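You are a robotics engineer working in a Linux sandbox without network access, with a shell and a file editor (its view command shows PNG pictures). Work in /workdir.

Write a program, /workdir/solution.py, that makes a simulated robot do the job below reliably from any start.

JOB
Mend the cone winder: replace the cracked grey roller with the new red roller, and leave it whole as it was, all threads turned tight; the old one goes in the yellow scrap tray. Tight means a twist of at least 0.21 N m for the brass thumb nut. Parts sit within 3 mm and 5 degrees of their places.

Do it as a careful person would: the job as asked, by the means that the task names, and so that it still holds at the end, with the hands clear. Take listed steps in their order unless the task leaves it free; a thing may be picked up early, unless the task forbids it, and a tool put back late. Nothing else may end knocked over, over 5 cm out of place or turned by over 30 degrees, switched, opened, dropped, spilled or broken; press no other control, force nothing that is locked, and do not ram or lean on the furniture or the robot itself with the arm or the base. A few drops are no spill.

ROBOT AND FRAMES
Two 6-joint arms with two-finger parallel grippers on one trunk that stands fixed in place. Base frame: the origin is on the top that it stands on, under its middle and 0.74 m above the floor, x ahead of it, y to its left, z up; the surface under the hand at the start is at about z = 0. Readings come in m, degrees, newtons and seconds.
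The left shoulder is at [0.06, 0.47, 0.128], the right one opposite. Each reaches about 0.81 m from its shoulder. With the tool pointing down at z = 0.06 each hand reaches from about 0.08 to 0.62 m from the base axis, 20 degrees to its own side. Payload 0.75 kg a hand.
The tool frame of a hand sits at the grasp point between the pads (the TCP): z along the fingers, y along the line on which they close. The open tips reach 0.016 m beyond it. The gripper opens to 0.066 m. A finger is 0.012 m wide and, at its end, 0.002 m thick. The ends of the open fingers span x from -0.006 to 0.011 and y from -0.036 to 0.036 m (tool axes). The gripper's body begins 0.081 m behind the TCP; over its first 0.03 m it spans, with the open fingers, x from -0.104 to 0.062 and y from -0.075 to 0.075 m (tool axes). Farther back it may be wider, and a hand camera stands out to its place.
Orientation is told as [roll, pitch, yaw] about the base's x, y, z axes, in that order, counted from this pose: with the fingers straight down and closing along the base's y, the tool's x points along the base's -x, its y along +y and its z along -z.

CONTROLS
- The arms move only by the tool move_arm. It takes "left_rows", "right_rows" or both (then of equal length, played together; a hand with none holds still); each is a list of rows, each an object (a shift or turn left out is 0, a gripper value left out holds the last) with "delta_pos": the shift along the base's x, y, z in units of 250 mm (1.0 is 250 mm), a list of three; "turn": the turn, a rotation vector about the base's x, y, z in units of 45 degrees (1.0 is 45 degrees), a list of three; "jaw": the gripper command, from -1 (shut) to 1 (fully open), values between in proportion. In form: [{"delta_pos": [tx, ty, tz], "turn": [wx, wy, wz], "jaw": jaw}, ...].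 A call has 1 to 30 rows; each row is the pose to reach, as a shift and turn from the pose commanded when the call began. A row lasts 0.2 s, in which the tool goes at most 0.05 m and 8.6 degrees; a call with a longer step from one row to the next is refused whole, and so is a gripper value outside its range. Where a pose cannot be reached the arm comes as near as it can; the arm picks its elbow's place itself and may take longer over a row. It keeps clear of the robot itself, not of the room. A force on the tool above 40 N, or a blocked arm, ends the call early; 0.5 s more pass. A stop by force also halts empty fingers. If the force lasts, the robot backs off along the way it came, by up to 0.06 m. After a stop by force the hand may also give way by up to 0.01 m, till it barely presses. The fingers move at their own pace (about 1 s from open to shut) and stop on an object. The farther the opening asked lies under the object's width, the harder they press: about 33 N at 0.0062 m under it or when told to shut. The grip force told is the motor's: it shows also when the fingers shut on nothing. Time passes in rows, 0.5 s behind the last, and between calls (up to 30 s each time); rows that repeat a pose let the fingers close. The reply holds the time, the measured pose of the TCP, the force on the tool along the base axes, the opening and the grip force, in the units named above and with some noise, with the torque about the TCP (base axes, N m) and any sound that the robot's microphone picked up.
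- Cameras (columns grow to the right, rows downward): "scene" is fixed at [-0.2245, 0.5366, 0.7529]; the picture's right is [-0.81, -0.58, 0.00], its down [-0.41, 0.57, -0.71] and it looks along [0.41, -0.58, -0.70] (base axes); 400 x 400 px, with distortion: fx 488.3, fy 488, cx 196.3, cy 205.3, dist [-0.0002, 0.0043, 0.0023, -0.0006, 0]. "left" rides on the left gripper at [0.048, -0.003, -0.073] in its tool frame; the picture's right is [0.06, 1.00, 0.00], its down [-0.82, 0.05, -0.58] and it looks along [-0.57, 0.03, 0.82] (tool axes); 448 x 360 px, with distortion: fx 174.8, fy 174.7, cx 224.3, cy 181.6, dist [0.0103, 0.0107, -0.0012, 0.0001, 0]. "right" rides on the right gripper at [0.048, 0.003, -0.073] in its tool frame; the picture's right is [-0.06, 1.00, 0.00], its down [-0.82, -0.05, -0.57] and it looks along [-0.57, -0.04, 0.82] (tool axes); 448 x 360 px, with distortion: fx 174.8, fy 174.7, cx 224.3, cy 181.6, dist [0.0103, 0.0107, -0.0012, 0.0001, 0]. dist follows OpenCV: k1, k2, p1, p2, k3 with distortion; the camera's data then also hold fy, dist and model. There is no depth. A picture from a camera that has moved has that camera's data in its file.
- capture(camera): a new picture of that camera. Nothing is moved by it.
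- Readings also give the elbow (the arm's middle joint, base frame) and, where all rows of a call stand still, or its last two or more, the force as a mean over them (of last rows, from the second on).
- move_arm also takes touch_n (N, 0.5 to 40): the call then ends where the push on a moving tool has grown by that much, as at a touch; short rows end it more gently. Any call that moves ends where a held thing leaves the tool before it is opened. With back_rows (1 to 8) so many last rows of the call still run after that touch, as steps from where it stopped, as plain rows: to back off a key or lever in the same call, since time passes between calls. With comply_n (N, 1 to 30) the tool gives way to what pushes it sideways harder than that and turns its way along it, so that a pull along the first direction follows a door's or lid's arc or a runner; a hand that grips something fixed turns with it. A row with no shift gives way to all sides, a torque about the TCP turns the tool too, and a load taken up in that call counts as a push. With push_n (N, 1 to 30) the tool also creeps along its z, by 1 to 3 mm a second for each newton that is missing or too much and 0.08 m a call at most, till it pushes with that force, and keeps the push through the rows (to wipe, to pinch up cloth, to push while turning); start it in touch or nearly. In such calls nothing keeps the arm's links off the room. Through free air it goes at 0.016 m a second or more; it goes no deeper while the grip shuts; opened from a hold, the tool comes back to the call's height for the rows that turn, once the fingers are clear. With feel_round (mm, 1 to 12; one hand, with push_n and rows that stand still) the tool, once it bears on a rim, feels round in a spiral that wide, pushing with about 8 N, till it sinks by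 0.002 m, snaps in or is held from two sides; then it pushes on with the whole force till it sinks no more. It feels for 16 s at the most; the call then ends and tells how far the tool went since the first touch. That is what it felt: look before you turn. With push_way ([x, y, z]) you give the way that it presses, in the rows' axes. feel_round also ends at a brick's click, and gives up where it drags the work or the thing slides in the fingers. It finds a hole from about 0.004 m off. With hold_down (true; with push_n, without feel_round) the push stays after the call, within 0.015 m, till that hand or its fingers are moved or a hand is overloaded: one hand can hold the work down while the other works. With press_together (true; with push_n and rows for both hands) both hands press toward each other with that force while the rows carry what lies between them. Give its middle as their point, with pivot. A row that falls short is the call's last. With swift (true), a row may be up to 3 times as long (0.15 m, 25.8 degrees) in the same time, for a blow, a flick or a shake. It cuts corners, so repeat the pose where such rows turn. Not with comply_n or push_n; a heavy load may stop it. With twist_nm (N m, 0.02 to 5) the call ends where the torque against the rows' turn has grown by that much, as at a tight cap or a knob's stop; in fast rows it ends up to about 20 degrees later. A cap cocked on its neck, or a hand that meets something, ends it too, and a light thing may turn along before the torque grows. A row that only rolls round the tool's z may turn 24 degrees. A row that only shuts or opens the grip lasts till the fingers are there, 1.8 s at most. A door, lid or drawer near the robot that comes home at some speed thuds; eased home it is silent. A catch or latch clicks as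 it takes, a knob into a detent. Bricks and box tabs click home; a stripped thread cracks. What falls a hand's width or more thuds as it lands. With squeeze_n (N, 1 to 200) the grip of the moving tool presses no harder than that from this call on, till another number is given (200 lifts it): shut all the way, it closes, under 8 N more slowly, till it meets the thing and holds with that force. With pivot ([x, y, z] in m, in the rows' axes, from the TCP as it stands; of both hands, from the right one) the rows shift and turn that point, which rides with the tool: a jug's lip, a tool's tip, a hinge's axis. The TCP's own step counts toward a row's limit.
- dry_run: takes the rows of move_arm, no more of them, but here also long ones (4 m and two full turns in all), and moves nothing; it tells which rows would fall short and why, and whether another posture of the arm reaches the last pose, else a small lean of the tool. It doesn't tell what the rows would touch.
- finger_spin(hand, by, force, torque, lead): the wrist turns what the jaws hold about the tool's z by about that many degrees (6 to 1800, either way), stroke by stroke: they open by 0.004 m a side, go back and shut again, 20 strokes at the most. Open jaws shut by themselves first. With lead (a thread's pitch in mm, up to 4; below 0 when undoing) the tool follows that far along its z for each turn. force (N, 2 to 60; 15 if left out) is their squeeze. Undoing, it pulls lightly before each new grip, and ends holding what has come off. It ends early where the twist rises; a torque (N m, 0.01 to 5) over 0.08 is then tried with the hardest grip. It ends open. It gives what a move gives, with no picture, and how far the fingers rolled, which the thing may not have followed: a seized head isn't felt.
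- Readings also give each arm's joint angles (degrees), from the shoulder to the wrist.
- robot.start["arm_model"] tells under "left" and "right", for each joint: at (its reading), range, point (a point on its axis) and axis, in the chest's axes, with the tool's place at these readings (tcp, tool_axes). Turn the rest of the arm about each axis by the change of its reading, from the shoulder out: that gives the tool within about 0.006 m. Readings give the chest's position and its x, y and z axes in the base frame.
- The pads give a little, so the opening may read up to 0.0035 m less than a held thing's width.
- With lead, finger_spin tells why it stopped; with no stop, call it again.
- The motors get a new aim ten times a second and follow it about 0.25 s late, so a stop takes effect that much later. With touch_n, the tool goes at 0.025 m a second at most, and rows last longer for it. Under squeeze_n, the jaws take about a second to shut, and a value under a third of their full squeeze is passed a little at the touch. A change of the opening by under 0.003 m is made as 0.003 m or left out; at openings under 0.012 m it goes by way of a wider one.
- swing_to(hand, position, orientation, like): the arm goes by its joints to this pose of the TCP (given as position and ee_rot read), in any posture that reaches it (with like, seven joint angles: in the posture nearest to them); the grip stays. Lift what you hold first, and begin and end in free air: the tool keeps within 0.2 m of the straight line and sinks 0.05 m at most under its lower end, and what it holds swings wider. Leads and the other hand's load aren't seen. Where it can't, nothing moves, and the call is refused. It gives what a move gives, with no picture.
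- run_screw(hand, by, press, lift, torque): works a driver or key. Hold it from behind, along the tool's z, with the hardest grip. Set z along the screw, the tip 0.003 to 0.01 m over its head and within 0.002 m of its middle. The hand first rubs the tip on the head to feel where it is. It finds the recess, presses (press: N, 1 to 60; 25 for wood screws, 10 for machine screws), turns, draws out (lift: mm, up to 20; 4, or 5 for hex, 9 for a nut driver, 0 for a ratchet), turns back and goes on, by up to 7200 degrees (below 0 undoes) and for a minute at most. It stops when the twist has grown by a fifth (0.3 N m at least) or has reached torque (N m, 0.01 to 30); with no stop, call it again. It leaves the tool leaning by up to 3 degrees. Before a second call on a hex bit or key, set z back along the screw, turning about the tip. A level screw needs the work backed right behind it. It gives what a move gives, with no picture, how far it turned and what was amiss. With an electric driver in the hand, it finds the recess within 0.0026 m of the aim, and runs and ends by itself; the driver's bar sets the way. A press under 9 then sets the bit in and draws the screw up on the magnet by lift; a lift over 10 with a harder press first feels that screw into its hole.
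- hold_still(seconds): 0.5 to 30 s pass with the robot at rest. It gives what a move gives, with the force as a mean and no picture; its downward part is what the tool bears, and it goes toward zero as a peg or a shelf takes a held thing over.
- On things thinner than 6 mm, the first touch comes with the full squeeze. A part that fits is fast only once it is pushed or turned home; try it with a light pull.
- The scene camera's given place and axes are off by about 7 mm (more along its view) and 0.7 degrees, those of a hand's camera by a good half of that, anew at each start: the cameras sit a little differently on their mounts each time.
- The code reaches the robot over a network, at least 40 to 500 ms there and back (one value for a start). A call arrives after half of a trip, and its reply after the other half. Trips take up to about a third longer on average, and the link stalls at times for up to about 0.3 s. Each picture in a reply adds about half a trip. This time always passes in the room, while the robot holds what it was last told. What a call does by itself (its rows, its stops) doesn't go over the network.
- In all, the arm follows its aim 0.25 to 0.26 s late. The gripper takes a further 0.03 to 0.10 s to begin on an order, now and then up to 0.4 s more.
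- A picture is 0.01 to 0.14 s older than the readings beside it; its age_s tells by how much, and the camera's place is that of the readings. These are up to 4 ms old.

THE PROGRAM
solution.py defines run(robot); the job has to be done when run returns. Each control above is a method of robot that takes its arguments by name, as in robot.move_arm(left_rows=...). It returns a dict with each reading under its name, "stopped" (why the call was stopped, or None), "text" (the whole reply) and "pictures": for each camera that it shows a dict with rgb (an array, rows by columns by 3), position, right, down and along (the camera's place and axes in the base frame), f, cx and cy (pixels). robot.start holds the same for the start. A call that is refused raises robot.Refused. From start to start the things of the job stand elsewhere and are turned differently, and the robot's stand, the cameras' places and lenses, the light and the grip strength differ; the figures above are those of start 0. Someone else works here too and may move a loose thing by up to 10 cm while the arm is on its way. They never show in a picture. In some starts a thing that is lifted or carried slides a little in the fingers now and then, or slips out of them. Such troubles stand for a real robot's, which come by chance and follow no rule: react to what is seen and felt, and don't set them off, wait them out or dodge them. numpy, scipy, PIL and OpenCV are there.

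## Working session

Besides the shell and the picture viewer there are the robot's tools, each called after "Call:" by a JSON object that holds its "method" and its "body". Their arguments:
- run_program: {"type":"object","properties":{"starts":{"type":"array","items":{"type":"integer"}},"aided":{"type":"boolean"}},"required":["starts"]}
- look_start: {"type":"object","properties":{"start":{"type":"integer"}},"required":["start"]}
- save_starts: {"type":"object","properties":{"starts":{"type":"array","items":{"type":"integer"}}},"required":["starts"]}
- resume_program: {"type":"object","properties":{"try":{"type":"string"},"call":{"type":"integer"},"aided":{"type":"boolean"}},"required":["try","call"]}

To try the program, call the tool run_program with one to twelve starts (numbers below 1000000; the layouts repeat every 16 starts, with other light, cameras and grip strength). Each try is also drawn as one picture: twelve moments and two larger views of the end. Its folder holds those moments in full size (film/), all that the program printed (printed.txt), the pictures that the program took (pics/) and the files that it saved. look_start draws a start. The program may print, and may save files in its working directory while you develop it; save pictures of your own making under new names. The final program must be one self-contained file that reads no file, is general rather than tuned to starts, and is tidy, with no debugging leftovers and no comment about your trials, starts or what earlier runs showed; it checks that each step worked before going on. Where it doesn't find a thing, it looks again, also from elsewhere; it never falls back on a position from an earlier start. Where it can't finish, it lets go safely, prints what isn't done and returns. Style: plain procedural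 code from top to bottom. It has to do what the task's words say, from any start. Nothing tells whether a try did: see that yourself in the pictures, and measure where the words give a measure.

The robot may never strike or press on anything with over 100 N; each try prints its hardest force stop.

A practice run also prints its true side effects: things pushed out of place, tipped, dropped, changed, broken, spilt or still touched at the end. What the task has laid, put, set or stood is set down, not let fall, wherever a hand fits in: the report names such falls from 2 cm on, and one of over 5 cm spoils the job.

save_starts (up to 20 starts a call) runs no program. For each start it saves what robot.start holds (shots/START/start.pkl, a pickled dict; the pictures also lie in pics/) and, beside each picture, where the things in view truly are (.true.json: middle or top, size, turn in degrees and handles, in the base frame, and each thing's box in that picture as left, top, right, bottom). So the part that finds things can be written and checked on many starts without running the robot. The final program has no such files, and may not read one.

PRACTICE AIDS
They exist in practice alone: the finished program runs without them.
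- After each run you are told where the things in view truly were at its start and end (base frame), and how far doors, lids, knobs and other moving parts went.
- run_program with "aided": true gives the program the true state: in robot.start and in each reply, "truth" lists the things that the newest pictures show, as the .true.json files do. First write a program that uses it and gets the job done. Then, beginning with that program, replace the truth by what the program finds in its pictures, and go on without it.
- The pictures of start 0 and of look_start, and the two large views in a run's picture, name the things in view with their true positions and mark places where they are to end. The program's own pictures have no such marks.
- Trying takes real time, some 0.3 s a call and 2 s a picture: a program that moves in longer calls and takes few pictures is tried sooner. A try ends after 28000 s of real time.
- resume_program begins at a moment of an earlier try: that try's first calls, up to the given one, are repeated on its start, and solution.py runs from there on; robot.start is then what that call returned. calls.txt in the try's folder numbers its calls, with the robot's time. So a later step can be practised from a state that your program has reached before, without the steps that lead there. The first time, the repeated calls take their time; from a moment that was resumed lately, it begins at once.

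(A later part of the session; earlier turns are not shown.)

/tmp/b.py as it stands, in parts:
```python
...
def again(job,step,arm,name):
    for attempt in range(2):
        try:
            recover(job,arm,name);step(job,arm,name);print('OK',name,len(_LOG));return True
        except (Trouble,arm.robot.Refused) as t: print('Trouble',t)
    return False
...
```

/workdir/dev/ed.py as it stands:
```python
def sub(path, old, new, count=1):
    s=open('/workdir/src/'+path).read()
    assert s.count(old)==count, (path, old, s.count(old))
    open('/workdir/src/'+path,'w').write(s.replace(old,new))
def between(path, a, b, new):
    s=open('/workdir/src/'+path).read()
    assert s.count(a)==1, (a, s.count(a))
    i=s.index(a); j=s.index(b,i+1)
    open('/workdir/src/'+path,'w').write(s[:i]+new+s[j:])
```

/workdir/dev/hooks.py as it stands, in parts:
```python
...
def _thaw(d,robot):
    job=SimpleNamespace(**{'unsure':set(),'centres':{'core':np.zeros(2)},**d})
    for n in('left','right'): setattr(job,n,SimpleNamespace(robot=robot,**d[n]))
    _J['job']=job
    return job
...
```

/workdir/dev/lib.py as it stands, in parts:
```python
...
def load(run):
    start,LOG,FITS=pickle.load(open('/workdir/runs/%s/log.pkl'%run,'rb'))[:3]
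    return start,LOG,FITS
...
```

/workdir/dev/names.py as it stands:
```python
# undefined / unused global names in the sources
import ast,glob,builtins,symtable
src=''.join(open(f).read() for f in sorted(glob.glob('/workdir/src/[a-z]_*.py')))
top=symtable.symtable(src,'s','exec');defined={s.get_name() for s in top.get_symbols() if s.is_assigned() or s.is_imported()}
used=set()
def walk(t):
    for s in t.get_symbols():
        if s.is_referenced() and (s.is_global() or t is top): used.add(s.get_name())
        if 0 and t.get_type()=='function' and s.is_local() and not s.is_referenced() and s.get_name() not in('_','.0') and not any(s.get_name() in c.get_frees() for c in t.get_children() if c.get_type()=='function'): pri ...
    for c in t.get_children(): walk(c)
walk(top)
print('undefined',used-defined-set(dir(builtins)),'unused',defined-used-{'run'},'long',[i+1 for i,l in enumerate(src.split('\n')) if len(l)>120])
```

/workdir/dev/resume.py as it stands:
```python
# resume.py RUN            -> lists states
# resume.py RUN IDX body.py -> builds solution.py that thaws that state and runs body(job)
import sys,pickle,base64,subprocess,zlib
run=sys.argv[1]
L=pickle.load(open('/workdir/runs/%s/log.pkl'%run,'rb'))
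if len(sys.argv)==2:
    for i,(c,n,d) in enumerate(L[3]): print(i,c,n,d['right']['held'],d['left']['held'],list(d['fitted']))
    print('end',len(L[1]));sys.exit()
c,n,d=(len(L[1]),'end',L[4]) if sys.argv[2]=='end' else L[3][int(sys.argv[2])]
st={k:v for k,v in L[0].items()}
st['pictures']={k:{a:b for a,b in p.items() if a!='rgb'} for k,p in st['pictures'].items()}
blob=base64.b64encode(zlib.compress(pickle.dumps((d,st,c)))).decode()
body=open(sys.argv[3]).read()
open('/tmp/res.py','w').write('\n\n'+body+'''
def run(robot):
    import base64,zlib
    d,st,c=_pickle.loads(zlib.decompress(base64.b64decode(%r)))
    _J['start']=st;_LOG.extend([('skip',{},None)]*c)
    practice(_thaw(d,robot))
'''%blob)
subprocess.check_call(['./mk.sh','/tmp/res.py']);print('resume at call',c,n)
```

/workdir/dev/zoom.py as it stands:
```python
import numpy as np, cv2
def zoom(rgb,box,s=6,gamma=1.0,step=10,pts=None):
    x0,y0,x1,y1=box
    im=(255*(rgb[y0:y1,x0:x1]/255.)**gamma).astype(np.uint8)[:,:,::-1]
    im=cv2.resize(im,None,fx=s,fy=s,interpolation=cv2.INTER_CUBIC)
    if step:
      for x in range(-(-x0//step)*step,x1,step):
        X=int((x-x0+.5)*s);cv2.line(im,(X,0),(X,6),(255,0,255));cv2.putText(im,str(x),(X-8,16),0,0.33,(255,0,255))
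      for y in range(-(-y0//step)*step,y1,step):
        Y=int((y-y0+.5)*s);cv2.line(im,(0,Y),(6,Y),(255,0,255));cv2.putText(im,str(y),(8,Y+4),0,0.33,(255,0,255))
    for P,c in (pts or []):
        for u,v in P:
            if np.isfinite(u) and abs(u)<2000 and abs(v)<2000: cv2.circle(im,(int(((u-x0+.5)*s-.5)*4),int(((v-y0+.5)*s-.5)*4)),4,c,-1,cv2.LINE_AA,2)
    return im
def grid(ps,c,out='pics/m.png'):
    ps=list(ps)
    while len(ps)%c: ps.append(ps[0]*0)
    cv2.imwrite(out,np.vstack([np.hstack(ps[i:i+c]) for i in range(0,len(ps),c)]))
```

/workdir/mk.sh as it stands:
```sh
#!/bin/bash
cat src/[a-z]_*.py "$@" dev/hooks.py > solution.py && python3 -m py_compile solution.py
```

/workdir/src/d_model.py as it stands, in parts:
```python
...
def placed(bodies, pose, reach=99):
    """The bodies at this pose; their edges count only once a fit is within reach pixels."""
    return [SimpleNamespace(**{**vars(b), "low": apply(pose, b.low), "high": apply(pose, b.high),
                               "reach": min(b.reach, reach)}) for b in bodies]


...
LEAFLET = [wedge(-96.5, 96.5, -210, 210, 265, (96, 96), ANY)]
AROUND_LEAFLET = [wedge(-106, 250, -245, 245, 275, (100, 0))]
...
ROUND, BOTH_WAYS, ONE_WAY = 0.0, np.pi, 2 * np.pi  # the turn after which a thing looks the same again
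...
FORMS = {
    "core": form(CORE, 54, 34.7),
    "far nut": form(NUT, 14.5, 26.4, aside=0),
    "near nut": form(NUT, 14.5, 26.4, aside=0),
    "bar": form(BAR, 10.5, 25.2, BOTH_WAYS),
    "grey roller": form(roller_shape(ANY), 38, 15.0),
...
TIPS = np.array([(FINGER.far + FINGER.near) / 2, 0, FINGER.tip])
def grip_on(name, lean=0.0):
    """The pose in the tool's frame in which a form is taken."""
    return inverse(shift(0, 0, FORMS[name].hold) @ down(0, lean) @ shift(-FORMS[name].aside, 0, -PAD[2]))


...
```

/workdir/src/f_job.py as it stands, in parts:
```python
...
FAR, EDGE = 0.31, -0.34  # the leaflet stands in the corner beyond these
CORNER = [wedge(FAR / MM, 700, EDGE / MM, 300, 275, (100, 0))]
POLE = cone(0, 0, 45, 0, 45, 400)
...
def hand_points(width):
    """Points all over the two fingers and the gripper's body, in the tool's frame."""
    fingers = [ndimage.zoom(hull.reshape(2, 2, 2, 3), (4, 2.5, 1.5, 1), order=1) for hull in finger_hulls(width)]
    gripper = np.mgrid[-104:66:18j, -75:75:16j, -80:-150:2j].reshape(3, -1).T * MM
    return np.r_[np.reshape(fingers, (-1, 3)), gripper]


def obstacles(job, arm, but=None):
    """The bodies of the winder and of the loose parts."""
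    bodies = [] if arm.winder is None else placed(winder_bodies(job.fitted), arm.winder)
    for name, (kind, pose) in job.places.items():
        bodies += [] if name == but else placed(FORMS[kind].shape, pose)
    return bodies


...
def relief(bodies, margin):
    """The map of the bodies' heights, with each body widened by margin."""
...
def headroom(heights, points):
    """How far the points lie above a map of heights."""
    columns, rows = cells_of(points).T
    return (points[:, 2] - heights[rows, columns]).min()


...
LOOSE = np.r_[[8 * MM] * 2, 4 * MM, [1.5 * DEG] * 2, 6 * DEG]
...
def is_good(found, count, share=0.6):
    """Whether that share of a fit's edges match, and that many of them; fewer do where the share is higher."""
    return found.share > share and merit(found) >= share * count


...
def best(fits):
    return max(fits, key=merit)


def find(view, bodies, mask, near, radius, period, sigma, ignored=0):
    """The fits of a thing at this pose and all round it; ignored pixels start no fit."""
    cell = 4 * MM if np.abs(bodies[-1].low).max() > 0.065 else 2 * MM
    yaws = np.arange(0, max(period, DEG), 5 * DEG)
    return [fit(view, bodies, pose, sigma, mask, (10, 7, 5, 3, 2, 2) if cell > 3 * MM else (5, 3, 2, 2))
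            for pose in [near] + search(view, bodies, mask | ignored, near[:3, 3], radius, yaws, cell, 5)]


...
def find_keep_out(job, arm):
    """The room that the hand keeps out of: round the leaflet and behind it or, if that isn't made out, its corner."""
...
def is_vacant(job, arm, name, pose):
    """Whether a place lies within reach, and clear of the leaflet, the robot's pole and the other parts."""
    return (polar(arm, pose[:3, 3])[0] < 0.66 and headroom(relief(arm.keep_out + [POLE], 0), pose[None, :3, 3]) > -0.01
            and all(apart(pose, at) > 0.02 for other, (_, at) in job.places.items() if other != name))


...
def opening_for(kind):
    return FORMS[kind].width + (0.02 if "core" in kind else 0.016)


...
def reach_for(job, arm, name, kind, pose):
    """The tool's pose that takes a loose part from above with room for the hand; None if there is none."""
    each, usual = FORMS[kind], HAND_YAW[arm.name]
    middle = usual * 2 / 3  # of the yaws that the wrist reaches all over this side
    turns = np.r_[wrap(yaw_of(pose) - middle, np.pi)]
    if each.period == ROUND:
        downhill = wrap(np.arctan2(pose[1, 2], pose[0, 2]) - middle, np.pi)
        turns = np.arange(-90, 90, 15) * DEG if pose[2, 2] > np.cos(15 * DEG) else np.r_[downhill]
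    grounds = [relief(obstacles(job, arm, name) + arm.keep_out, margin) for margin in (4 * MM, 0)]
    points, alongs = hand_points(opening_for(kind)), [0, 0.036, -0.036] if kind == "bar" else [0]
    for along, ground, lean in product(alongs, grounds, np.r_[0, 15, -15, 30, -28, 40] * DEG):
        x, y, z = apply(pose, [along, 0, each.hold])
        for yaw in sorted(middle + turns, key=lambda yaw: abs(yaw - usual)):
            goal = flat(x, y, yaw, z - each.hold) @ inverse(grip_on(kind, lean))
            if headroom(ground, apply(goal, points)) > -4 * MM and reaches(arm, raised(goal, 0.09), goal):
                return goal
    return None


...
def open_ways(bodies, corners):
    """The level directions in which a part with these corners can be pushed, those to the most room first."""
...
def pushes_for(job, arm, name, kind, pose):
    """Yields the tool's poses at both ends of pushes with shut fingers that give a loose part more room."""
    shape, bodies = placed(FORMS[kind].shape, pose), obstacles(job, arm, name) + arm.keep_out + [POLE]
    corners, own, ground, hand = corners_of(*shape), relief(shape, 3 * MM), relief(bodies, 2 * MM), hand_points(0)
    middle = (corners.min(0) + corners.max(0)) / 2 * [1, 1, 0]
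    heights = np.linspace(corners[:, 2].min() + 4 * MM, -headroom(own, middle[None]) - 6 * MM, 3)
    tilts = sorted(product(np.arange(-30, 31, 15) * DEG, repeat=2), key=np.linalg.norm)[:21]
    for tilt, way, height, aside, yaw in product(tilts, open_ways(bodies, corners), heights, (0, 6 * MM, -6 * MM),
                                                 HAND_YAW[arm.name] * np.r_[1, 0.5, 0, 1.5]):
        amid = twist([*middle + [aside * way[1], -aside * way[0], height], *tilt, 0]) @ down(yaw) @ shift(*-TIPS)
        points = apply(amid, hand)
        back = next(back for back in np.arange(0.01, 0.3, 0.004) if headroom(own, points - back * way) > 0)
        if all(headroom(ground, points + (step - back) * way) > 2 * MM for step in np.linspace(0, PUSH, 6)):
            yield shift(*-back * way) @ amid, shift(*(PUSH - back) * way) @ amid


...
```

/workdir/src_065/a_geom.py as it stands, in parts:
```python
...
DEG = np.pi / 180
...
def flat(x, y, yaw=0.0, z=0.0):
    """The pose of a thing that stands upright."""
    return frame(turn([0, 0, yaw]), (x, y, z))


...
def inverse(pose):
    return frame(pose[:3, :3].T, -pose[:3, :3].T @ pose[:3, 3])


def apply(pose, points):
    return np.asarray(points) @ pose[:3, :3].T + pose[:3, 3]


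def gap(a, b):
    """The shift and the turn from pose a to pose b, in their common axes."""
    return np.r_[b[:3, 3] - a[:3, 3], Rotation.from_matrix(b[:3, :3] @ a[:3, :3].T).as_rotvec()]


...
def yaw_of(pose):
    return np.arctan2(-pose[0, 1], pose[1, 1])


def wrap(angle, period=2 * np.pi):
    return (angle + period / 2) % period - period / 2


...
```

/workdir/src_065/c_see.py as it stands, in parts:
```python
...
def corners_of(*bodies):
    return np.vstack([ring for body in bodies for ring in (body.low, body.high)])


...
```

```bash
cd /workdir && cat > /tmp/e.py <<'E'
exec(open('/workdir/dev/ed.py').read())
sub('f_job.py','pose[None, :3, 3]) > -0.01','pose[None, :3, 3]) > 0')
E
python3 /tmp/e.py; sed -i "s/SimpleNamespace(robot=robot,\*\*d\[n\])/SimpleNamespace(robot=robot,**{'keep_out':CORNER,**d[n]})/" dev/hooks.py
echo "_wrap('find_keep_out',lambda r,*a:'keep out %s'%('CORNER' if r is CORNER else (r[0].low[1:3,:2]*1e3).round().tolist()))" >> dev/hooks.py
cat dev/t/drop.py; ls runs | tail -12; python3 dev/resume.py 065_start57 | tail -50 | head -30; cat runs/065_start57/printed.txt | tail -20
```

```text
def drop_at(job,arm,name,x,y,yaw,lean,h):
    fetch(job,arm,name)
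    goal=at_height(arm,shift(x,y,0.1)@down(yaw*DEG,lean*DEG),h)
    go_over(job,arm,goal);move(arm,goal)
    set_jaw(arm,OPEN);arm.robot.hold_still(seconds=1.5)
    print('dropped',name,x,y,yaw,lean,h,len(_LOG))
def again(job,step,arm,name):
    for attempt in range(2):
        try:
            recover(job,arm,name);step(job,arm,name);print('OK',name,len(_LOG));return True
        except (Trouble,arm.robot.Refused) as t: print('Trouble',t)
    return False
062_start55
062_start56
063_start45
064_start46
065_start57
065_start58
065_start59
065_start60
065_start61
065_start62
065_start63
065_start64
31 306 close_in None None ['near nut', 'bar', 'grey roller']
32 308 close_in None None ['near nut', 'bar', 'grey roller']
33 310 close_in None None ['near nut', 'bar', 'grey roller']
34 315 push_clear None None ['near nut', 'bar', 'grey roller']
35 315 push_clear None None ['near nut', 'bar', 'grey roller']
36 315 push_clear None None ['near nut', 'bar', 'grey roller']
37 315 recover None None ['near nut', 'bar', 'grey roller']
38 315 park None None ['near nut', 'bar', 'grey roller']
39 315 take_from_table None None ['near nut', 'bar', 'grey roller']
40 315 locate None None ['near nut', 'bar', 'grey roller']
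41 315 close_in None None ['near nut', 'bar', 'grey roller']
42 321 close_in None None ['near nut', 'bar', 'grey roller']
43 327 close_in None None ['near nut', 'bar', 'grey roller']
44 332 close_in None None ['near nut', 'bar', 'grey roller']
45 334 close_in None None ['near nut', 'bar', 'grey roller']
46 337 close_in None None ['near nut', 'bar', 'grey roller']
47 343 close_in None None ['near nut', 'bar', 'grey roller']
48 349 push_clear None None ['near nut', 'bar', 'grey roller']
49 349 push_clear None None ['near nut', 'bar', 'grey roller']
50 349 push_clear None None ['near nut', 'bar', 'grey roller']
51 349 recover None None ['near nut', 'bar', 'grey roller']
52 349 park None None ['near nut', 'bar', 'grey roller']
53 349 take_from_table None None ['near nut', 'bar', 'grey roller']
54 349 locate None None ['near nut', 'bar', 'grey roller']
55 349 close_in None None ['near nut', 'bar', 'grey roller']
56 355 close_in None None ['near nut', 'bar', 'grey roller']
57 359 close_in None None ['near nut', 'bar', 'grey roller']
58 363 close_in None None ['near nut', 'bar', 'grey roller']
59 368 close_in None None ['near nut', 'bar', 'grey roller']
60 370 close_in None None ['near nut', 'bar', 'grey roller']
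 257   !! DROP far nut at [256.   6.  85.]
 259   XX go_over: the far nut slipped
Trouble: the far nut slipped.
 289    XX locate: the far nut is not to be seen within reach
Trouble: the far nut is not to be seen within reach.
 315    XX locate: the far nut is not to be seen within reach
Trouble: the far nut is not to be seen within reach.
 349    XX locate: the far nut is not to be seen within reach
Trouble: the far nut is not to be seen within reach.
 377    XX locate: the far nut is not to be seen within reach
Trouble: the far nut is not to be seen within reach.
 403    XX locate: the far nut is not to be seen within reach
Trouble: the far nut is not to be seen within reach.
Not done: unscrew the far nut; unscrew the near nut; take off the bar; calibrate the left arm; put the grey roller in the tray; fit the red roller; put the bar back; screw the far nut tight; screw the near nut tight; put the cone core back; take the hand away.
cpu 87.6 calls 404 pics 90
```

```bash
cd /workdir && python3 dev/resume.py 065_start57 | awk '$3=="recover"' | head -3; cat dev/t/drop.py > /tmp/b.py; cat >> /tmp/b.py <<'X'
def practice(job):
    job.right.keep_out=find_keep_out(job,job.right)
    again(job,park,job.right,'far nut')
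X
python3 dev/resume.py 065_start57 37 /tmp/b.py
```

```text
11 259 recover far nut None ['near nut', 'bar', 'grey roller']
24 289 recover None None ['near nut', 'bar', 'grey roller']
37 315 recover None None ['near nut', 'bar', 'grey roller']
resume at call 315 recover
```

Call:
{"method": "resume_program", "body": {"try": "065_start57", "call": 315}}

```text
start 57: the program ran to its end; ended at 883 s after 55 calls; force stops 0; side effects: none; picture: runs/066_start57/film.png
truly, at the start (base frame, m): blue winder base middle [0.188, 0.035, 0.052], turned -85.0 degrees; crank wheel middle [0.185, 0.08, 0.043], turned -85.0 degrees; new red roller middle [0.108, -0.241, 0.03], turned -69.0 degrees; bridge bar middle [0.19, 0.008, 0.044], turned -85.0 degrees; cream winding core middle [0.19, 0.008, 0.099], turned -85.0 degrees; brass thumb nut middle [0.144, 0.004, 0.055], turned -85.0 degrees; brass thumb nut middle [0.237, 0.012, 0.055], turned -85.0 degrees; cracked grey roller middle [0.19, 0.008, 0.042], turned -85.0 degrees; scrap top [0.141, 0.266, 0.004], turned -65.0 degrees; cone winder leaflet middle [0.43, -0.029, 0.133], turned -105.0 degrees; yellow scrap tray middle [0.141, 0.266, 0.013], turned -65.0 degrees; spares board middle [0.108, -0.241, 0.003], turned -69.0 degrees
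truly, at the end (base frame, m): blue winder base middle [0.188, 0.035, 0.052], turned -86.0 degrees; crank wheel middle [0.185, 0.08, 0.043], turned -82.0 degrees; new red roller middle [0.108, -0.241, 0.03], turned -69.0 degrees; bridge bar middle [0.19, 0.007, 0.044], turned -86.0 degrees; cream winding core middle [0.392, -0.551, 0.043], turned -89.0 degrees; brass thumb nut middle [0.143, 0.004, 0.055], turned -86.0 degrees; brass thumb nut middle [0.268, 0.029, 0.008], turned -6.0 degrees; cracked grey roller middle [0.19, 0.007, 0.042], turned -86.0 degrees; scrap top [0.141, 0.266, 0.004], turned -65.0 degrees; yellow scrap tray middle [0.141, 0.266, 0.013], turned -65.0 degrees; blue towel middle [0.29, 0.566, 0.026], its own corners [[0.234, 0.48, 0.009], [0.267, 0.535, 0.001], [0.325, 0.65, 0.001], [0.23, 0.53, 0.014]], 16% lying open; spares board middle [0.108, -0.241, 0.003], turned -69.0 degrees; cone winder leaflet middle [0.43, -0.029, 0.133], turned -105.0 degrees
 344    XX locate: the far nut is not to be seen within reach
Trouble the far nut is not to be seen within reach
 370    XX locate: the far nut is not to be seen within reach
Trouble the far nut is not to be seen within reach
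cpu 31.5 calls 370 pics 24
```

```bash
cd /workdir && head -40 runs/066_start57/trace.txt; cat dev/pic.py
```

```text
 317 keep out CORNER
 317 recover ['far nut']
 317 park ['far nut']
 317  take_from_table ['far nut']
 317   locate ['far nut']
 317    close_in ['far nut']
 319     loose far nut [286  22  -1] 0 f7 0.82/32; upturned nut [290  27  -3] 7 f63 0.68/38 
 319     no reach
 322    loose far nut [286  22  -1] 0 f146 0.79/31; upturned nut [286  23   0] 0 f164 0.51/21 
 322    close_in ['far nut']
 324     loose far nut [289  27  -6] 8 f267 1.00/55; upturned nut [288  26  -3] 5 f335 0.91/58 
 324     no reach
 326    loose far nut [285  21   1] 0 f424 0.93/14; far nut [279  16  13] 0 f430 1.00/13 
 326    close_in ['far nut']
 328     loose  none, best ['f532 0.51/32 [125 175   7]', 'f558 0.48/40 [133 188   8]']
 330    loose far nut [285  20   3] 0 f593 1.00/14; far nut [279  10  14] 0 f599 1.00/12 
 330    close_in ['far nut']
 332     loose  none, best ['f700 0.48/14 [ 178 -269    2]', 'f706 0.48/14 [ 179 -269    2]']
 335    loose far nut [280   1  15] 0 f719 0.82/14; far nut [281   5  13] 0 f720 0.78/14 
 335    close_in ['far nut']
 337     loose upturned nut [289  28  -4] 4 f909 0.87/52; far nut [290  30  -6] 9 f848 0.90/46 
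 337     no reach
 337    close_in ['far nut']
 339     loose  none, best ['f1059 0.46/19 [130 166  32]', 'f1021 0.34/25 [137 162  32]']
 339    close_in ['far nut']
 341     loose  none, best ['f1136 0.46/17 [171 108   2]', 'f1102 0.26/26 [201 126   1]']
 344    loose  none, best ['f1189 0.44/12 [ 393 -574    2]', 'f1172 0.29/14 [ 424 -564    3]']
 344    push_clear ['far nut', 'far nut']
 344    pushed False from [286.  22.  -1.] to [255.   6.   0.] tool yaw 90 axis [-0.01 -0.16]
 344    push_clear ['far nut', 'far nut']
 344    pushed False from [289.  27.  -6.] to [255.   6.   0.] tool yaw 90 axis [-0.01 -0.16]
 344    push_clear ['far nut', 'upturned nut']
 344    pushed False from [289.  28.  -4.] to [255.   6.   0.] tool yaw 90 axis [-0.01 -0.16]
 344    XX locate: the far nut is not to be seen within reach
 344 recover ['far nut']
 344 park ['far nut']
 344  take_from_table ['far nut']
 344   locate ['far nut']
 344    close_in ['far nut']
 347     loose far nut [286  22  -1] 0 f1201 0.81/34; upturned nut [288  27  -3] 0 f1267 0.71/36 
# pic.py RUN call... : raw pictures (turned 180) side by side
exec(open('/workdir/dev/lib.py').read())
st,LOG,F=load(sys.argv[1]);ps=[]
for c in map(int,sys.argv[2:]):
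    while LOG[c-1][0]!='capture': c+=1
    im=np.ascontiguousarray(list(LOG[c-1][2]['pictures'].values())[0]['rgb'][::-1,::-1,::-1]);cv2.putText(im,str(c),(3,14),0,0.5,(255,0,255));ps.append(im)
grid(ps,min(3,len(ps)))
```

```bash
cd /workdir && python3 dev/pic.py 066_start57 317 319 324 && python3 - <<'E'
exec(open('/workdir/dev/lib.py').read())
st,LOG,F=load('066_start57')
for f in F[:6]: print(f['call'],'%.2f/%d'%(f['share'],f['count']),f['pose'][:3,3],yaw_of(f['pose'])/DEG)
E
```

```text
317 0.03/6 [ 0.41 -0.06 -0.  ] 5.370499443358221
317 0.73/80 [ 0.45 -0.04  0.  ] 164.5800930341715
317 0.90/97 [ 0.53 -0.18 -0.  ] 74.52488217699334
317 0.82/87 [ 0.56 -0.19  0.  ] 74.35847382087665
317 0.30/60 [ 0.31 -0.12  0.  ] 74.57979932290476
317 0.48/70 [ 0.45 -0.16  0.  ] 74.49713754875735
```

View /workdir/pics/m.png

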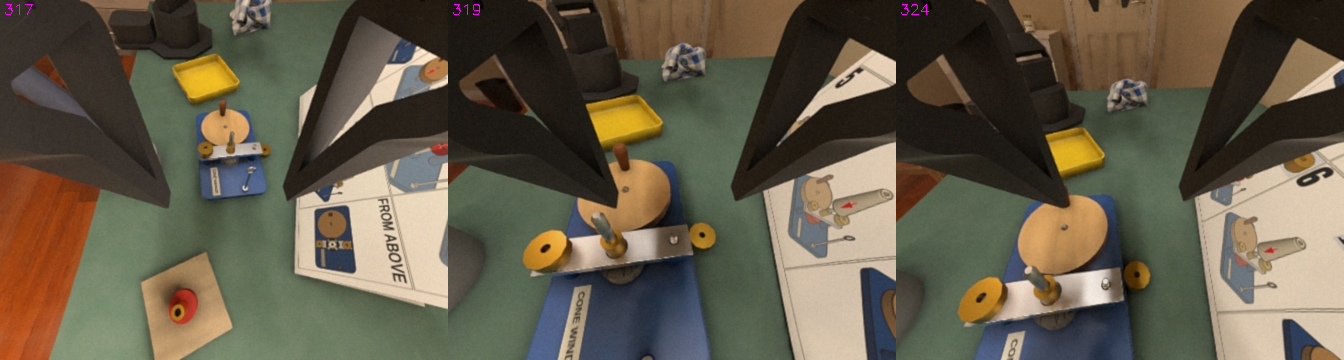

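```bash
cd /workdir && cat > /tmp/e.py <<'E'
exec(open('/workdir/dev/ed.py').read())
between('f_job.py','    found = best(find(view, LEAFLET','def off_deck','''    fits = find(view, LEAFLET, mask, flat(FAR + 0.11, -0.06), 0.15, BOTH_WAYS, LOOSE)
    for found in sorted(fits, key=merit, reverse=True):
        yaw = wrap(yaw_of(found.pose), BOTH_WAYS)
        if is_good(found, 60, 0.7) and abs(yaw) < 25 * DEG:
            return placed(AROUND_LEAFLET, flat(*found.pose[:2, 3], yaw))
    return CORNER


''')
E
python3 /tmp/e.py; sed -n 317,334p src/f_job.py; python3 dev/resume.py 065_start57 37 /tmp/b.py
```

```text
def find_keep_out(job, arm):
    """The room that the hand keeps out of: round the leaflet and behind it or, if that isn't made out, its corner."""
    view = look_down(job, arm, *LOOKOUTS[arm.name][0], 0.25)
    mask = hidden(view, [(winder_bodies(job.fitted), arm.winder)])
    fits = find(view, LEAFLET, mask, flat(FAR + 0.11, -0.06), 0.15, BOTH_WAYS, LOOSE)
    for found in sorted(fits, key=merit, reverse=True):
        yaw = wrap(yaw_of(found.pose), BOTH_WAYS)
        if is_good(found, 60, 0.7) and abs(yaw) < 25 * DEG:
            return placed(AROUND_LEAFLET, flat(*found.pose[:2, 3], yaw))
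    return CORNER


def off_deck(arm, pose):
    """How far a loose part is seen from resting on the table, the winder's base or its crank wheel."""
    x, y, z = apply(inverse(arm.winder), pose[:3, 3])
    off_base, off_wheel = max(abs(x + 0.028) - 0.109, abs(y) - 0.064), np.hypot(x + 0.073, y) - 0.052
resume at call 315 recover
```

Call:
{"method": "resume_program", "body": {"try": "065_start57", "call": 315}}

```text
start 57: the program ran to its end; ended at 859 s after 45 calls; force stops 0; side effects: none; picture: runs/067_start57/film.png
truly, at the start (base frame, m): blue winder base middle [0.188, 0.035, 0.052], turned -85.0 degrees; crank wheel middle [0.185, 0.08, 0.043], turned -85.0 degrees; new red roller middle [0.108, -0.241, 0.03], turned -69.0 degrees; bridge bar middle [0.19, 0.008, 0.044], turned -85.0 degrees; cream winding core middle [0.19, 0.008, 0.099], turned -85.0 degrees; brass thumb nut middle [0.144, 0.004, 0.055], turned -85.0 degrees; brass thumb nut middle [0.237, 0.012, 0.055], turned -85.0 degrees; cracked grey roller middle [0.19, 0.008, 0.042], turned -85.0 degrees; scrap top [0.141, 0.266, 0.004], turned -65.0 degrees; cone winder leaflet middle [0.43, -0.029, 0.133], turned -105.0 degrees; yellow scrap tray middle [0.141, 0.266, 0.013], turned -65.0 degrees; spares board middle [0.108, -0.241, 0.003], turned -69.0 degrees
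truly, at the end (base frame, m): blue winder base middle [0.188, 0.035, 0.052], turned -86.0 degrees; crank wheel middle [0.185, 0.08, 0.043], turned -82.0 degrees; new red roller middle [0.108, -0.241, 0.03], turned -69.0 degrees; bridge bar middle [0.19, 0.007, 0.044], turned -86.0 degrees; cream winding core middle [0.392, -0.551, 0.043], turned -89.0 degrees; brass thumb nut middle [0.143, 0.004, 0.055], turned -86.0 degrees; brass thumb nut middle [0.268, 0.029, 0.008], turned -6.0 degrees; cracked grey roller middle [0.19, 0.007, 0.042], turned -86.0 degrees; scrap top [0.141, 0.266, 0.004], turned -65.0 degrees; yellow scrap tray middle [0.141, 0.266, 0.013], turned -65.0 degrees; blue towel middle [0.29, 0.566, 0.026], its own corners [[0.234, 0.48, 0.009], [0.267, 0.535, 0.001], [0.325, 0.65, 0.001], [0.23, 0.53, 0.014]], 16% lying open; spares board middle [0.108, -0.241, 0.003], turned -69.0 degrees; cone winder leaflet middle [0.43, -0.029, 0.133], turned -105.0 degrees
 339    XX locate: the far nut is not to be seen within reach
Trouble the far nut is not to be seen within reach
 360    XX locate: the far nut is not to be seen within reach
Trouble the far nut is not to be seen within reach
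cpu 28.8 calls 360 pics 20
```

```bash
cd /workdir && head -24 runs/067_start57/trace.txt; cat dev/push1.py
```

```text
 317 keep out [[412.0, 226.0], [281.0, -246.0]]
 317 recover ['far nut']
 317 park ['far nut']
 317  take_from_table ['far nut']
 317   locate ['far nut']
 317    close_in ['far nut']
 319     loose far nut [286  22  -1] 0 f7 0.82/32; upturned nut [290  27  -3] 7 f63 0.72/38 
 319     no reach
 322    loose far nut [286  22  -1] 0 f146 0.79/31; upturned nut [286  23   0] 0 f164 0.51/20 
 322    close_in ['far nut']
 324     loose far nut [288  27  -6] 2 f277 1.00/55; upturned nut [288  26  -4] 5 f335 0.91/58 
 324     no reach
 326    loose far nut [285  21   1] 0 f424 0.92/12; far nut [279  17  13] 0 f430 1.00/12 
 328    loose far nut [285  20   2] 0 f514 0.93/13; far nut [279  11  14] 0 f520 1.00/10 
 330    loose nut on its rim [200 130  32] 162 f673 0.85/11; far nut [281   5  13] 0 f611 0.67/12 
 330    close_in ['far nut']
 332     loose  none, best ['f717 0.32/29 [199 131  15]', 'f711 0.31/28 [201 131  -1]']
 332    close_in ['far nut']
 334     loose  none, best ['f838 0.51/18 [169 106   2]', 'f845 0.49/19 [171 103  14]']
 334    close_in ['far nut']
 336     loose  none, best ['f930 0.55/40 [135 168  37]', 'f915 0.53/37 [138 163  33]']
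 339    loose  none, best ['f1039 0.38/11 [ 398 -587    3]', 'f1032 0.37/10 [ 396 -574    2]']
 339    push_clear ['far nut', 'far nut']
 339    pushed False from [286.  22.  -1.] to [255.   6.   0.] tool yaw 90 axis [-0.01 -0.17]
# push1.py RUN name kind x y z yaw : plans pushes offline with the end state
exec(open('/workdir/dev/lib.py').read())
import time
L=pickle.load(open('runs/%s/log.pkl'%sys.argv[1],'rb'));d=L[4];name,kind=sys.argv[2:4];x,y,z,yaw=map(float,sys.argv[4:8])
job=SimpleNamespace(**d);arm=SimpleNamespace(**d['right']);pose=flat(x*MM,y*MM,yaw*DEG,z*MM);t=time.time()
print([round(np.arctan2(w[1],w[0])/DEG) for w in open_ways(obstacles(job,arm,name)+[KEEP_OUT,POLE],corners_of(*placed(FORMS[kind].shape,pose)))],time.time()-t)
for a,b in islice(pushes_for(job,arm,name,kind,pose),0,30,3):
    w=gap(a,b);print('%.1fs'%(time.time()-t),(apply(a,TIPS)*1e3).round(),round(np.arctan2(w[1],w[0])/DEG),'yaw',round(yaw_of(a)/DEG),a[:2,2].round(2))
print(time.time()-t)
```

```bash
cd /workdir && cat > /tmp/t.py <<'E'
exec(open('/workdir/dev/lib.py').read())
import time
L=pickle.load(open('runs/067_start57/log.pkl','rb'));d=L[4]
job=SimpleNamespace(**d);arm=SimpleNamespace(**d['right']);name=kind='far nut';pose=flat(.286,.022,0,-.001)
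print(arm.winder[:3,3],yaw_of(arm.winder)/DEG, apply(inverse(arm.winder),pose[:3,3]))
bodies=obstacles(job,arm,name)+arm.keep_out+[POLE]
shape=placed(FORMS[kind].shape,pose);corners=corners_of(*shape)
print([round(np.arctan2(w[1],w[0])/DEG) for w in open_ways(bodies,corners)])
t=time.time()
for a,b in islice(pushes_for(job,arm,name,kind,pose),0,30,3):
    w=gap(a,b);print('%.1fs'%(time.time()-t),(apply(a,TIPS)*1e3).round(),round(np.arctan2(w[1],w[0])/DEG),'yaw',round(yaw_of(a)/DEG),a[:2,2].round(2))
g=relief(obstacles(job,arm,name)+arm.keep_out,0);pts=hand_points(opening_for(kind))
for lean in (0,15,-15,30,-28,40):
    row=[]
    for yaw in np.arange(-30,150,15):
        goal=flat(.286,.022,yaw*DEG,-.001)@inverse(grip_on(kind,lean*DEG));row.append(headroom(g,apply(goal,pts))*1e3)
    print(lean,np.round(row))
im=np.clip(g[1000-150:1000+200,1000+100:1000+550]*900+30*(g[850:1200,1100:1550]>0),0,255).astype(np.uint8);im=cv2.cvtColor(im,cv2.COLOR_GRAY2BGR);cv2.circle(im,(186,172),14,(0,255,255),1);cv2.imwrite('pics/m.png',cv2.resize(im[::-1],None,fx=2,fy=2))
E
python3 /tmp/t.py
```

```text
[ 0.21  0.   -0.  ] -86.62995019620318 [-0.02  0.08 -0.  ]
[60, 20, 40, -60, 80, -40, -80]
0.2s [287.  49.   7.] -80 yaw 90 [ 0.   -0.26]
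0.6s [278.  48.   7.] -60 yaw 90 [ 0.  -0.5]
0.6s [287.  49.   7.] -80 yaw 90 [ 0.  -0.5]
0 [-58. -34. -58. -72. -72. -43. -15. -34. -44. -44. -44. -44.]
15 [-39. -37. -20. -19. -21. -14. -31. -37. -46. -46. -49. -49.]
-15 [-131.  -88. -131. -146. -131. -102.  -44.  -41.  -43.  -44.  -44.  -37.]
30 [ -59.  -44.  -33.  -31.  -36.  -46.  -59.  -46.  -45.  -88. -117. -129.]
-28 [-189. -171. -189. -204. -189. -146.  -73.  -40.  -43.  -44.  -44.  -40.]
40 [ -70.  -63.  -54.  -38.  -54.  -64.  -64.  -58.  -63. -125. -168. -183.]
```

View /workdir/pics/m.png

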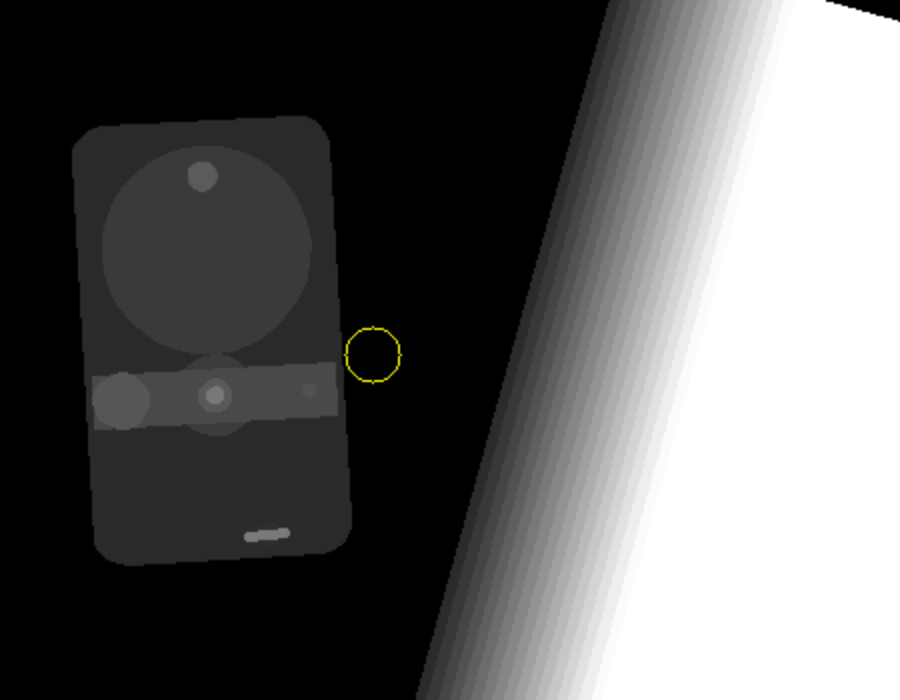

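```bash
cd /workdir && sed -i 's/np.arange(-30,150,15)/np.arange(120,200,15)/' /tmp/t.py && python3 /tmp/t.py | tail -6; python3 - <<'E'
import pickle
s=pickle.load(open('/workdir/shots/0/start.pkl','rb'));print(s['arm_model']['right']['range'])
E
```

```text
0 [-44. -44. -34. -15.  14.  -1.]
15 [-49. -49. -33.  12. -34. -49.]
-15 [-44. -37. -36. -27. -10. -18.]
30 [-117. -129. -114.  -85. -129. -129.]
-28 [-44. -40. -47. -43. -23. -32.]
40 [-168. -183. -183. -154. -183. -183.]
[[-175.0, 175.0], [-104.0, 70.0], [0.0, 0.0], [2.0, 178.0], [-175.0, 175.0], [-105.0, 126.0], [-175.0, 175.0]]
```

```bash
cd /workdir && sed -i 's/turns = np.arange(-90, 90, 15) \* DEG/turns = np.arange(-90, 115, 12) * DEG/' src/f_job.py && python3 dev/resume.py 065_start57 37 /tmp/b.py
```

```text
resume at call 315 recover
```

Call:
{"method": "resume_program", "body": {"try": "065_start57", "call": 315}}

```text
start 57: the program ran to its end; ended at 915 s after 64 calls; force stops 0; side effects: none; picture: runs/068_start57/film.png
truly, at the start (base frame, m): blue winder base middle [0.188, 0.035, 0.052], turned -85.0 degrees; crank wheel middle [0.185, 0.08, 0.043], turned -85.0 degrees; new red roller middle [0.108, -0.241, 0.03], turned -69.0 degrees; bridge bar middle [0.19, 0.008, 0.044], turned -85.0 degrees; cream winding core middle [0.19, 0.008, 0.099], turned -85.0 degrees; brass thumb nut middle [0.144, 0.004, 0.055], turned -85.0 degrees; brass thumb nut middle [0.237, 0.012, 0.055], turned -85.0 degrees; cracked grey roller middle [0.19, 0.008, 0.042], turned -85.0 degrees; scrap top [0.141, 0.266, 0.004], turned -65.0 degrees; cone winder leaflet middle [0.43, -0.029, 0.133], turned -105.0 degrees; yellow scrap tray middle [0.141, 0.266, 0.013], turned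 -65.0 degrees; spares board middle [0.108, -0.241, 0.003], turned -69.0 degrees
truly, at the end (base frame, m): blue winder base middle [0.188, 0.035, 0.052], turned -86.0 degrees; crank wheel middle [0.185, 0.08, 0.043], turned -82.0 degrees; new red roller middle [0.108, -0.241, 0.03], turned -69.0 degrees; bridge bar middle [0.19, 0.007, 0.044], turned -86.0 degrees; cream winding core middle [0.392, -0.551, 0.043], turned -89.0 degrees; brass thumb nut middle [0.143, 0.004, 0.055], turned -86.0 degrees; brass thumb nut middle [0.268, 0.029, 0.008], turned -6.0 degrees; cracked grey roller middle [0.19, 0.007, 0.042], turned -86.0 degrees; scrap top [0.141, 0.266, 0.004], turned -65.0 degrees; yellow scrap tray middle [0.141, 0.266, 0.013], turned -65.0 degrees; blue towel middle [0.29, 0.566, 0.026], its own corners [[0.234, 0.48, 0.009], [0.267, 0.535, 0.001], [0.325, 0.65, 0.001], [0.23, 0.53, 0.014]], 16% lying open; spares board middle [0.108, -0.241, 0.003], turned -69.0 degrees; cone winder leaflet middle [0.43, -0.029, 0.133], turned -105.0 degrees
 349    XX locate: the far nut is not to be seen within reach
Trouble the far nut is not to be seen within reach
 379    XX locate: the far nut is not to be seen within reach
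Trouble the far nut is not to be seen within reach
cpu 38.0 calls 379 pics 26
```

```bash
cd /workdir && head -24 runs/068_start57/trace.txt; python3 - <<'E'
exec(open('/workdir/dev/lib.py').read())
L=pickle.load(open('runs/068_start57/log.pkl','rb'))
for i,(n,k,r) in enumerate(L[1]):
    if n=='dry_run': print(i+1,r['text'][:400])
E
```

```text
 317 keep out [[412.0, 226.0], [281.0, -246.0]]
 317 recover ['far nut']
 317 park ['far nut']
 317  take_from_table ['far nut']
 317   locate ['far nut']
 317    close_in ['far nut']
 319     loose far nut [286  22  -1] 0 f7 0.82/32; nut on its rim [284  19   4] 78 f110 0.62/15 
 320     reach yaw 174 tilt 0
 324     loose upturned nut [282  23  -2] 0 f253 0.86/65; far nut [281  24  -4] -1 f194 0.92/59 
 324     no reach
 327    loose far nut [286  22  -1] 0 f334 0.82/32; upturned nut [286  23   0] 0 f352 0.53/23 
 327    close_in ['far nut']
 329     loose far nut [290  28  -7] 7 f476 1.00/54; upturned nut [288  26  -4] 1 f532 0.89/54 
 329     no reach
 331    loose far nut [285  22   1] 0 f612 0.93/13; far nut [279  17  13] 0 f618 0.80/12 
 331    close_in ['far nut']
 333     loose  none, best ['f746 0.49/41 [133 188  10]', 'f744 0.47/42 [136 187  10]']
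 335    loose far nut [285  20   2] 0 f781 1.00/11; far nut [279  11  14] 0 f787 1.00/11 
 335    close_in ['far nut']
 337     loose  none, best ['f888 0.48/14 [ 178 -268    2]', 'f894 0.48/14 [ 178 -269    2]']
 340    loose nut on its rim [178 103  31] 115 f967 0.61/11; nut on its rim [154 107  32] 100 f971 0.61/11 
 340    close_in ['far nut']
 342     loose  none, best ['f1058 0.50/21 [200 110  35]', 'f1049 0.54/19 [204 128   2]']
 342    close_in ['far nut']
320 every row is in reach
353 every row is in reach
```

```bash
cd /workdir && sed -i 's/np.r_\[1, 0.5, 0, 1.5\])/np.r_[1, 0.5, 0, 1.5, 1.95])/' src/f_job.py && python3 /tmp/t.py | head -14; sed 's/pose=flat(.286,.022,0,-.001)/pose=flat(.282,.023,0,-.002)/' /tmp/t.py > /tmp/t2.py; python3 /tmp/t2.py | head -14
```

```text
[ 0.21  0.   -0.  ] -86.62995019620318 [-0.02  0.08 -0.  ]
[60, 20, 40, -60, 80, -40, -80]
0.1s [288.  -1.   7.] 80 yaw 176 [0. 0.]
0.2s [288.  45.   8.] -80 yaw 176 [0. 0.]
0.2s [280.  44.   8.] -60 yaw 175 [ 0.   -0.26]
0.2s [287.  49.   7.] -80 yaw 90 [ 0.   -0.26]
0.2s [287.  49.   8.] -80 yaw 90 [ 0.   -0.26]
0.6s [281.  -8.   8.] 80 yaw 177 [-0.26 -0.26]
0.8s [278.  48.   8.] -60 yaw 90 [ 0.  -0.5]
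0.8s [287.  49.   8.] -80 yaw 90 [ 0.  -0.5]
1.1s [281.  -8.   7.] 80 yaw 179 [-0.25 -0.49]
1.1s [287.  -9.   8.] 80 yaw 179 [-0.25 -0.49]
0 [-44. -44. -34. -15.  14.  -1.]
15 [-49. -49. -33.  12. -34. -49.]
[ 0.21  0.   -0.  ] -86.62995019620318 [-0.02  0.08 -0.  ]
[60, 40, 20, 0, -60, -40, -20, 80, -80]
0.9s [283.  50.   6.] -80 yaw 90 [ 0.  -0.5]
1.4s [283.  -8.   6.] 80 yaw 179 [-0.25 -0.49]
1.4s [278.  45.   6.] -80 yaw 179 [-0.25 -0.49]
0 [-44. -44. -34. -15.  14.  -1.]
15 [-49. -49. -33.  12. -34. -49.]
-15 [-44. -37. -36. -27. -10. -18.]
30 [-117. -129. -114.  -85. -129. -129.]
-28 [-44. -40. -47. -43. -23. -32.]
40 [-168. -183. -183. -154. -183. -183.]
```

```bash
cd /workdir && sed -i 's/np.r_\[1, 0.5, 0, 1.5, 1.95\])/np.r_[1, 0.5, 0, 1.5, 1.85])/' src/f_job.py && python3 /tmp/t.py | head -6; python3 /tmp/t2.py | head -5;  python3 dev/resume.py 065_start57 37 /tmp/b.py
```

```text
[ 0.21  0.   -0.  ] -86.62995019620318 [-0.02  0.08 -0.  ]
[60, 20, 40, -60, 80, -40, -80]
0.2s [280.  44.   7.] -60 yaw 166 [ 0.   -0.26]
0.2s [287.  49.   7.] -80 yaw 90 [ 0.   -0.26]
0.2s [288.  45.   7.] -80 yaw 166 [ 0.   -0.26]
0.3s [282.   0.   7.] 80 yaw 167 [-0.26  0.  ]
[ 0.21  0.   -0.  ] -86.62995019620318 [-0.02  0.08 -0.  ]
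[60, 40, 20, 0, -60, -40, -20, 80, -80]
0.7s [283.  -8.   5.] 80 yaw 168 [-0.26 -0.26]
0.7s [277.  49.   6.] -80 yaw 168 [-0.26 -0.26]
0.9s [283.  50.   6.] -80 yaw 90 [ 0.  -0.5]
resume at call 315 recover
```

Call:
{"method": "resume_program", "body": {"try": "065_start57", "call": 315}}

```text
start 57: the program ran to its end; ended at 871 s after 68 calls; force stops 0; side effects: none; picture: runs/069_start57/film.png
truly, at the start (base frame, m): blue winder base middle [0.188, 0.035, 0.052], turned -85.0 degrees; crank wheel middle [0.185, 0.08, 0.043], turned -85.0 degrees; new red roller middle [0.108, -0.241, 0.03], turned -69.0 degrees; bridge bar middle [0.19, 0.008, 0.044], turned -85.0 degrees; cream winding core middle [0.19, 0.008, 0.099], turned -85.0 degrees; brass thumb nut middle [0.144, 0.004, 0.055], turned -85.0 degrees; brass thumb nut middle [0.237, 0.012, 0.055], turned -85.0 degrees; cracked grey roller middle [0.19, 0.008, 0.042], turned -85.0 degrees; scrap top [0.141, 0.266, 0.004], turned -65.0 degrees; cone winder leaflet middle [0.43, -0.029, 0.133], turned -105.0 degrees; yellow scrap tray middle [0.141, 0.266, 0.013], turned -65.0 degrees; spares board middle [0.108, -0.241, 0.003], turned -69.0 degrees
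truly, at the end (base frame, m): blue winder base middle [0.188, 0.035, 0.052], turned -86.0 degrees; crank wheel middle [0.185, 0.08, 0.043], turned -82.0 degrees; new red roller middle [0.108, -0.241, 0.03], turned -69.0 degrees; bridge bar middle [0.19, 0.008, 0.044], turned -85.0 degrees; cream winding core middle [0.392, -0.551, 0.043], turned -89.0 degrees; brass thumb nut middle [0.143, 0.004, 0.055], turned -85.0 degrees; brass thumb nut middle [0.294, -0.477, 0.008], turned -66.0 degrees; cracked grey roller middle [0.19, 0.007, 0.042], turned -86.0 degrees; scrap top [0.141, 0.266, 0.004], turned -65.0 degrees; yellow scrap tray middle [0.141, 0.266, 0.013], turned -65.0 degrees; blue towel middle [0.29, 0.566, 0.026], its own corners [[0.234, 0.48, 0.009], [0.267, 0.535, 0.001], [0.325, 0.65, 0.001], [0.23, 0.53, 0.014]], 16% lying open; spares board middle [0.108, -0.241, 0.003], turned -69.0 degrees; cone winder leaflet middle [0.43, -0.029, 0.133], turned -105.0 degrees
OK far nut 383
cpu 7.3 calls 383 pics 12
```

```bash
cd /workdir && ./mk.sh && python3 dev/names.py
```

```text
undefined set() unused set() long []
```

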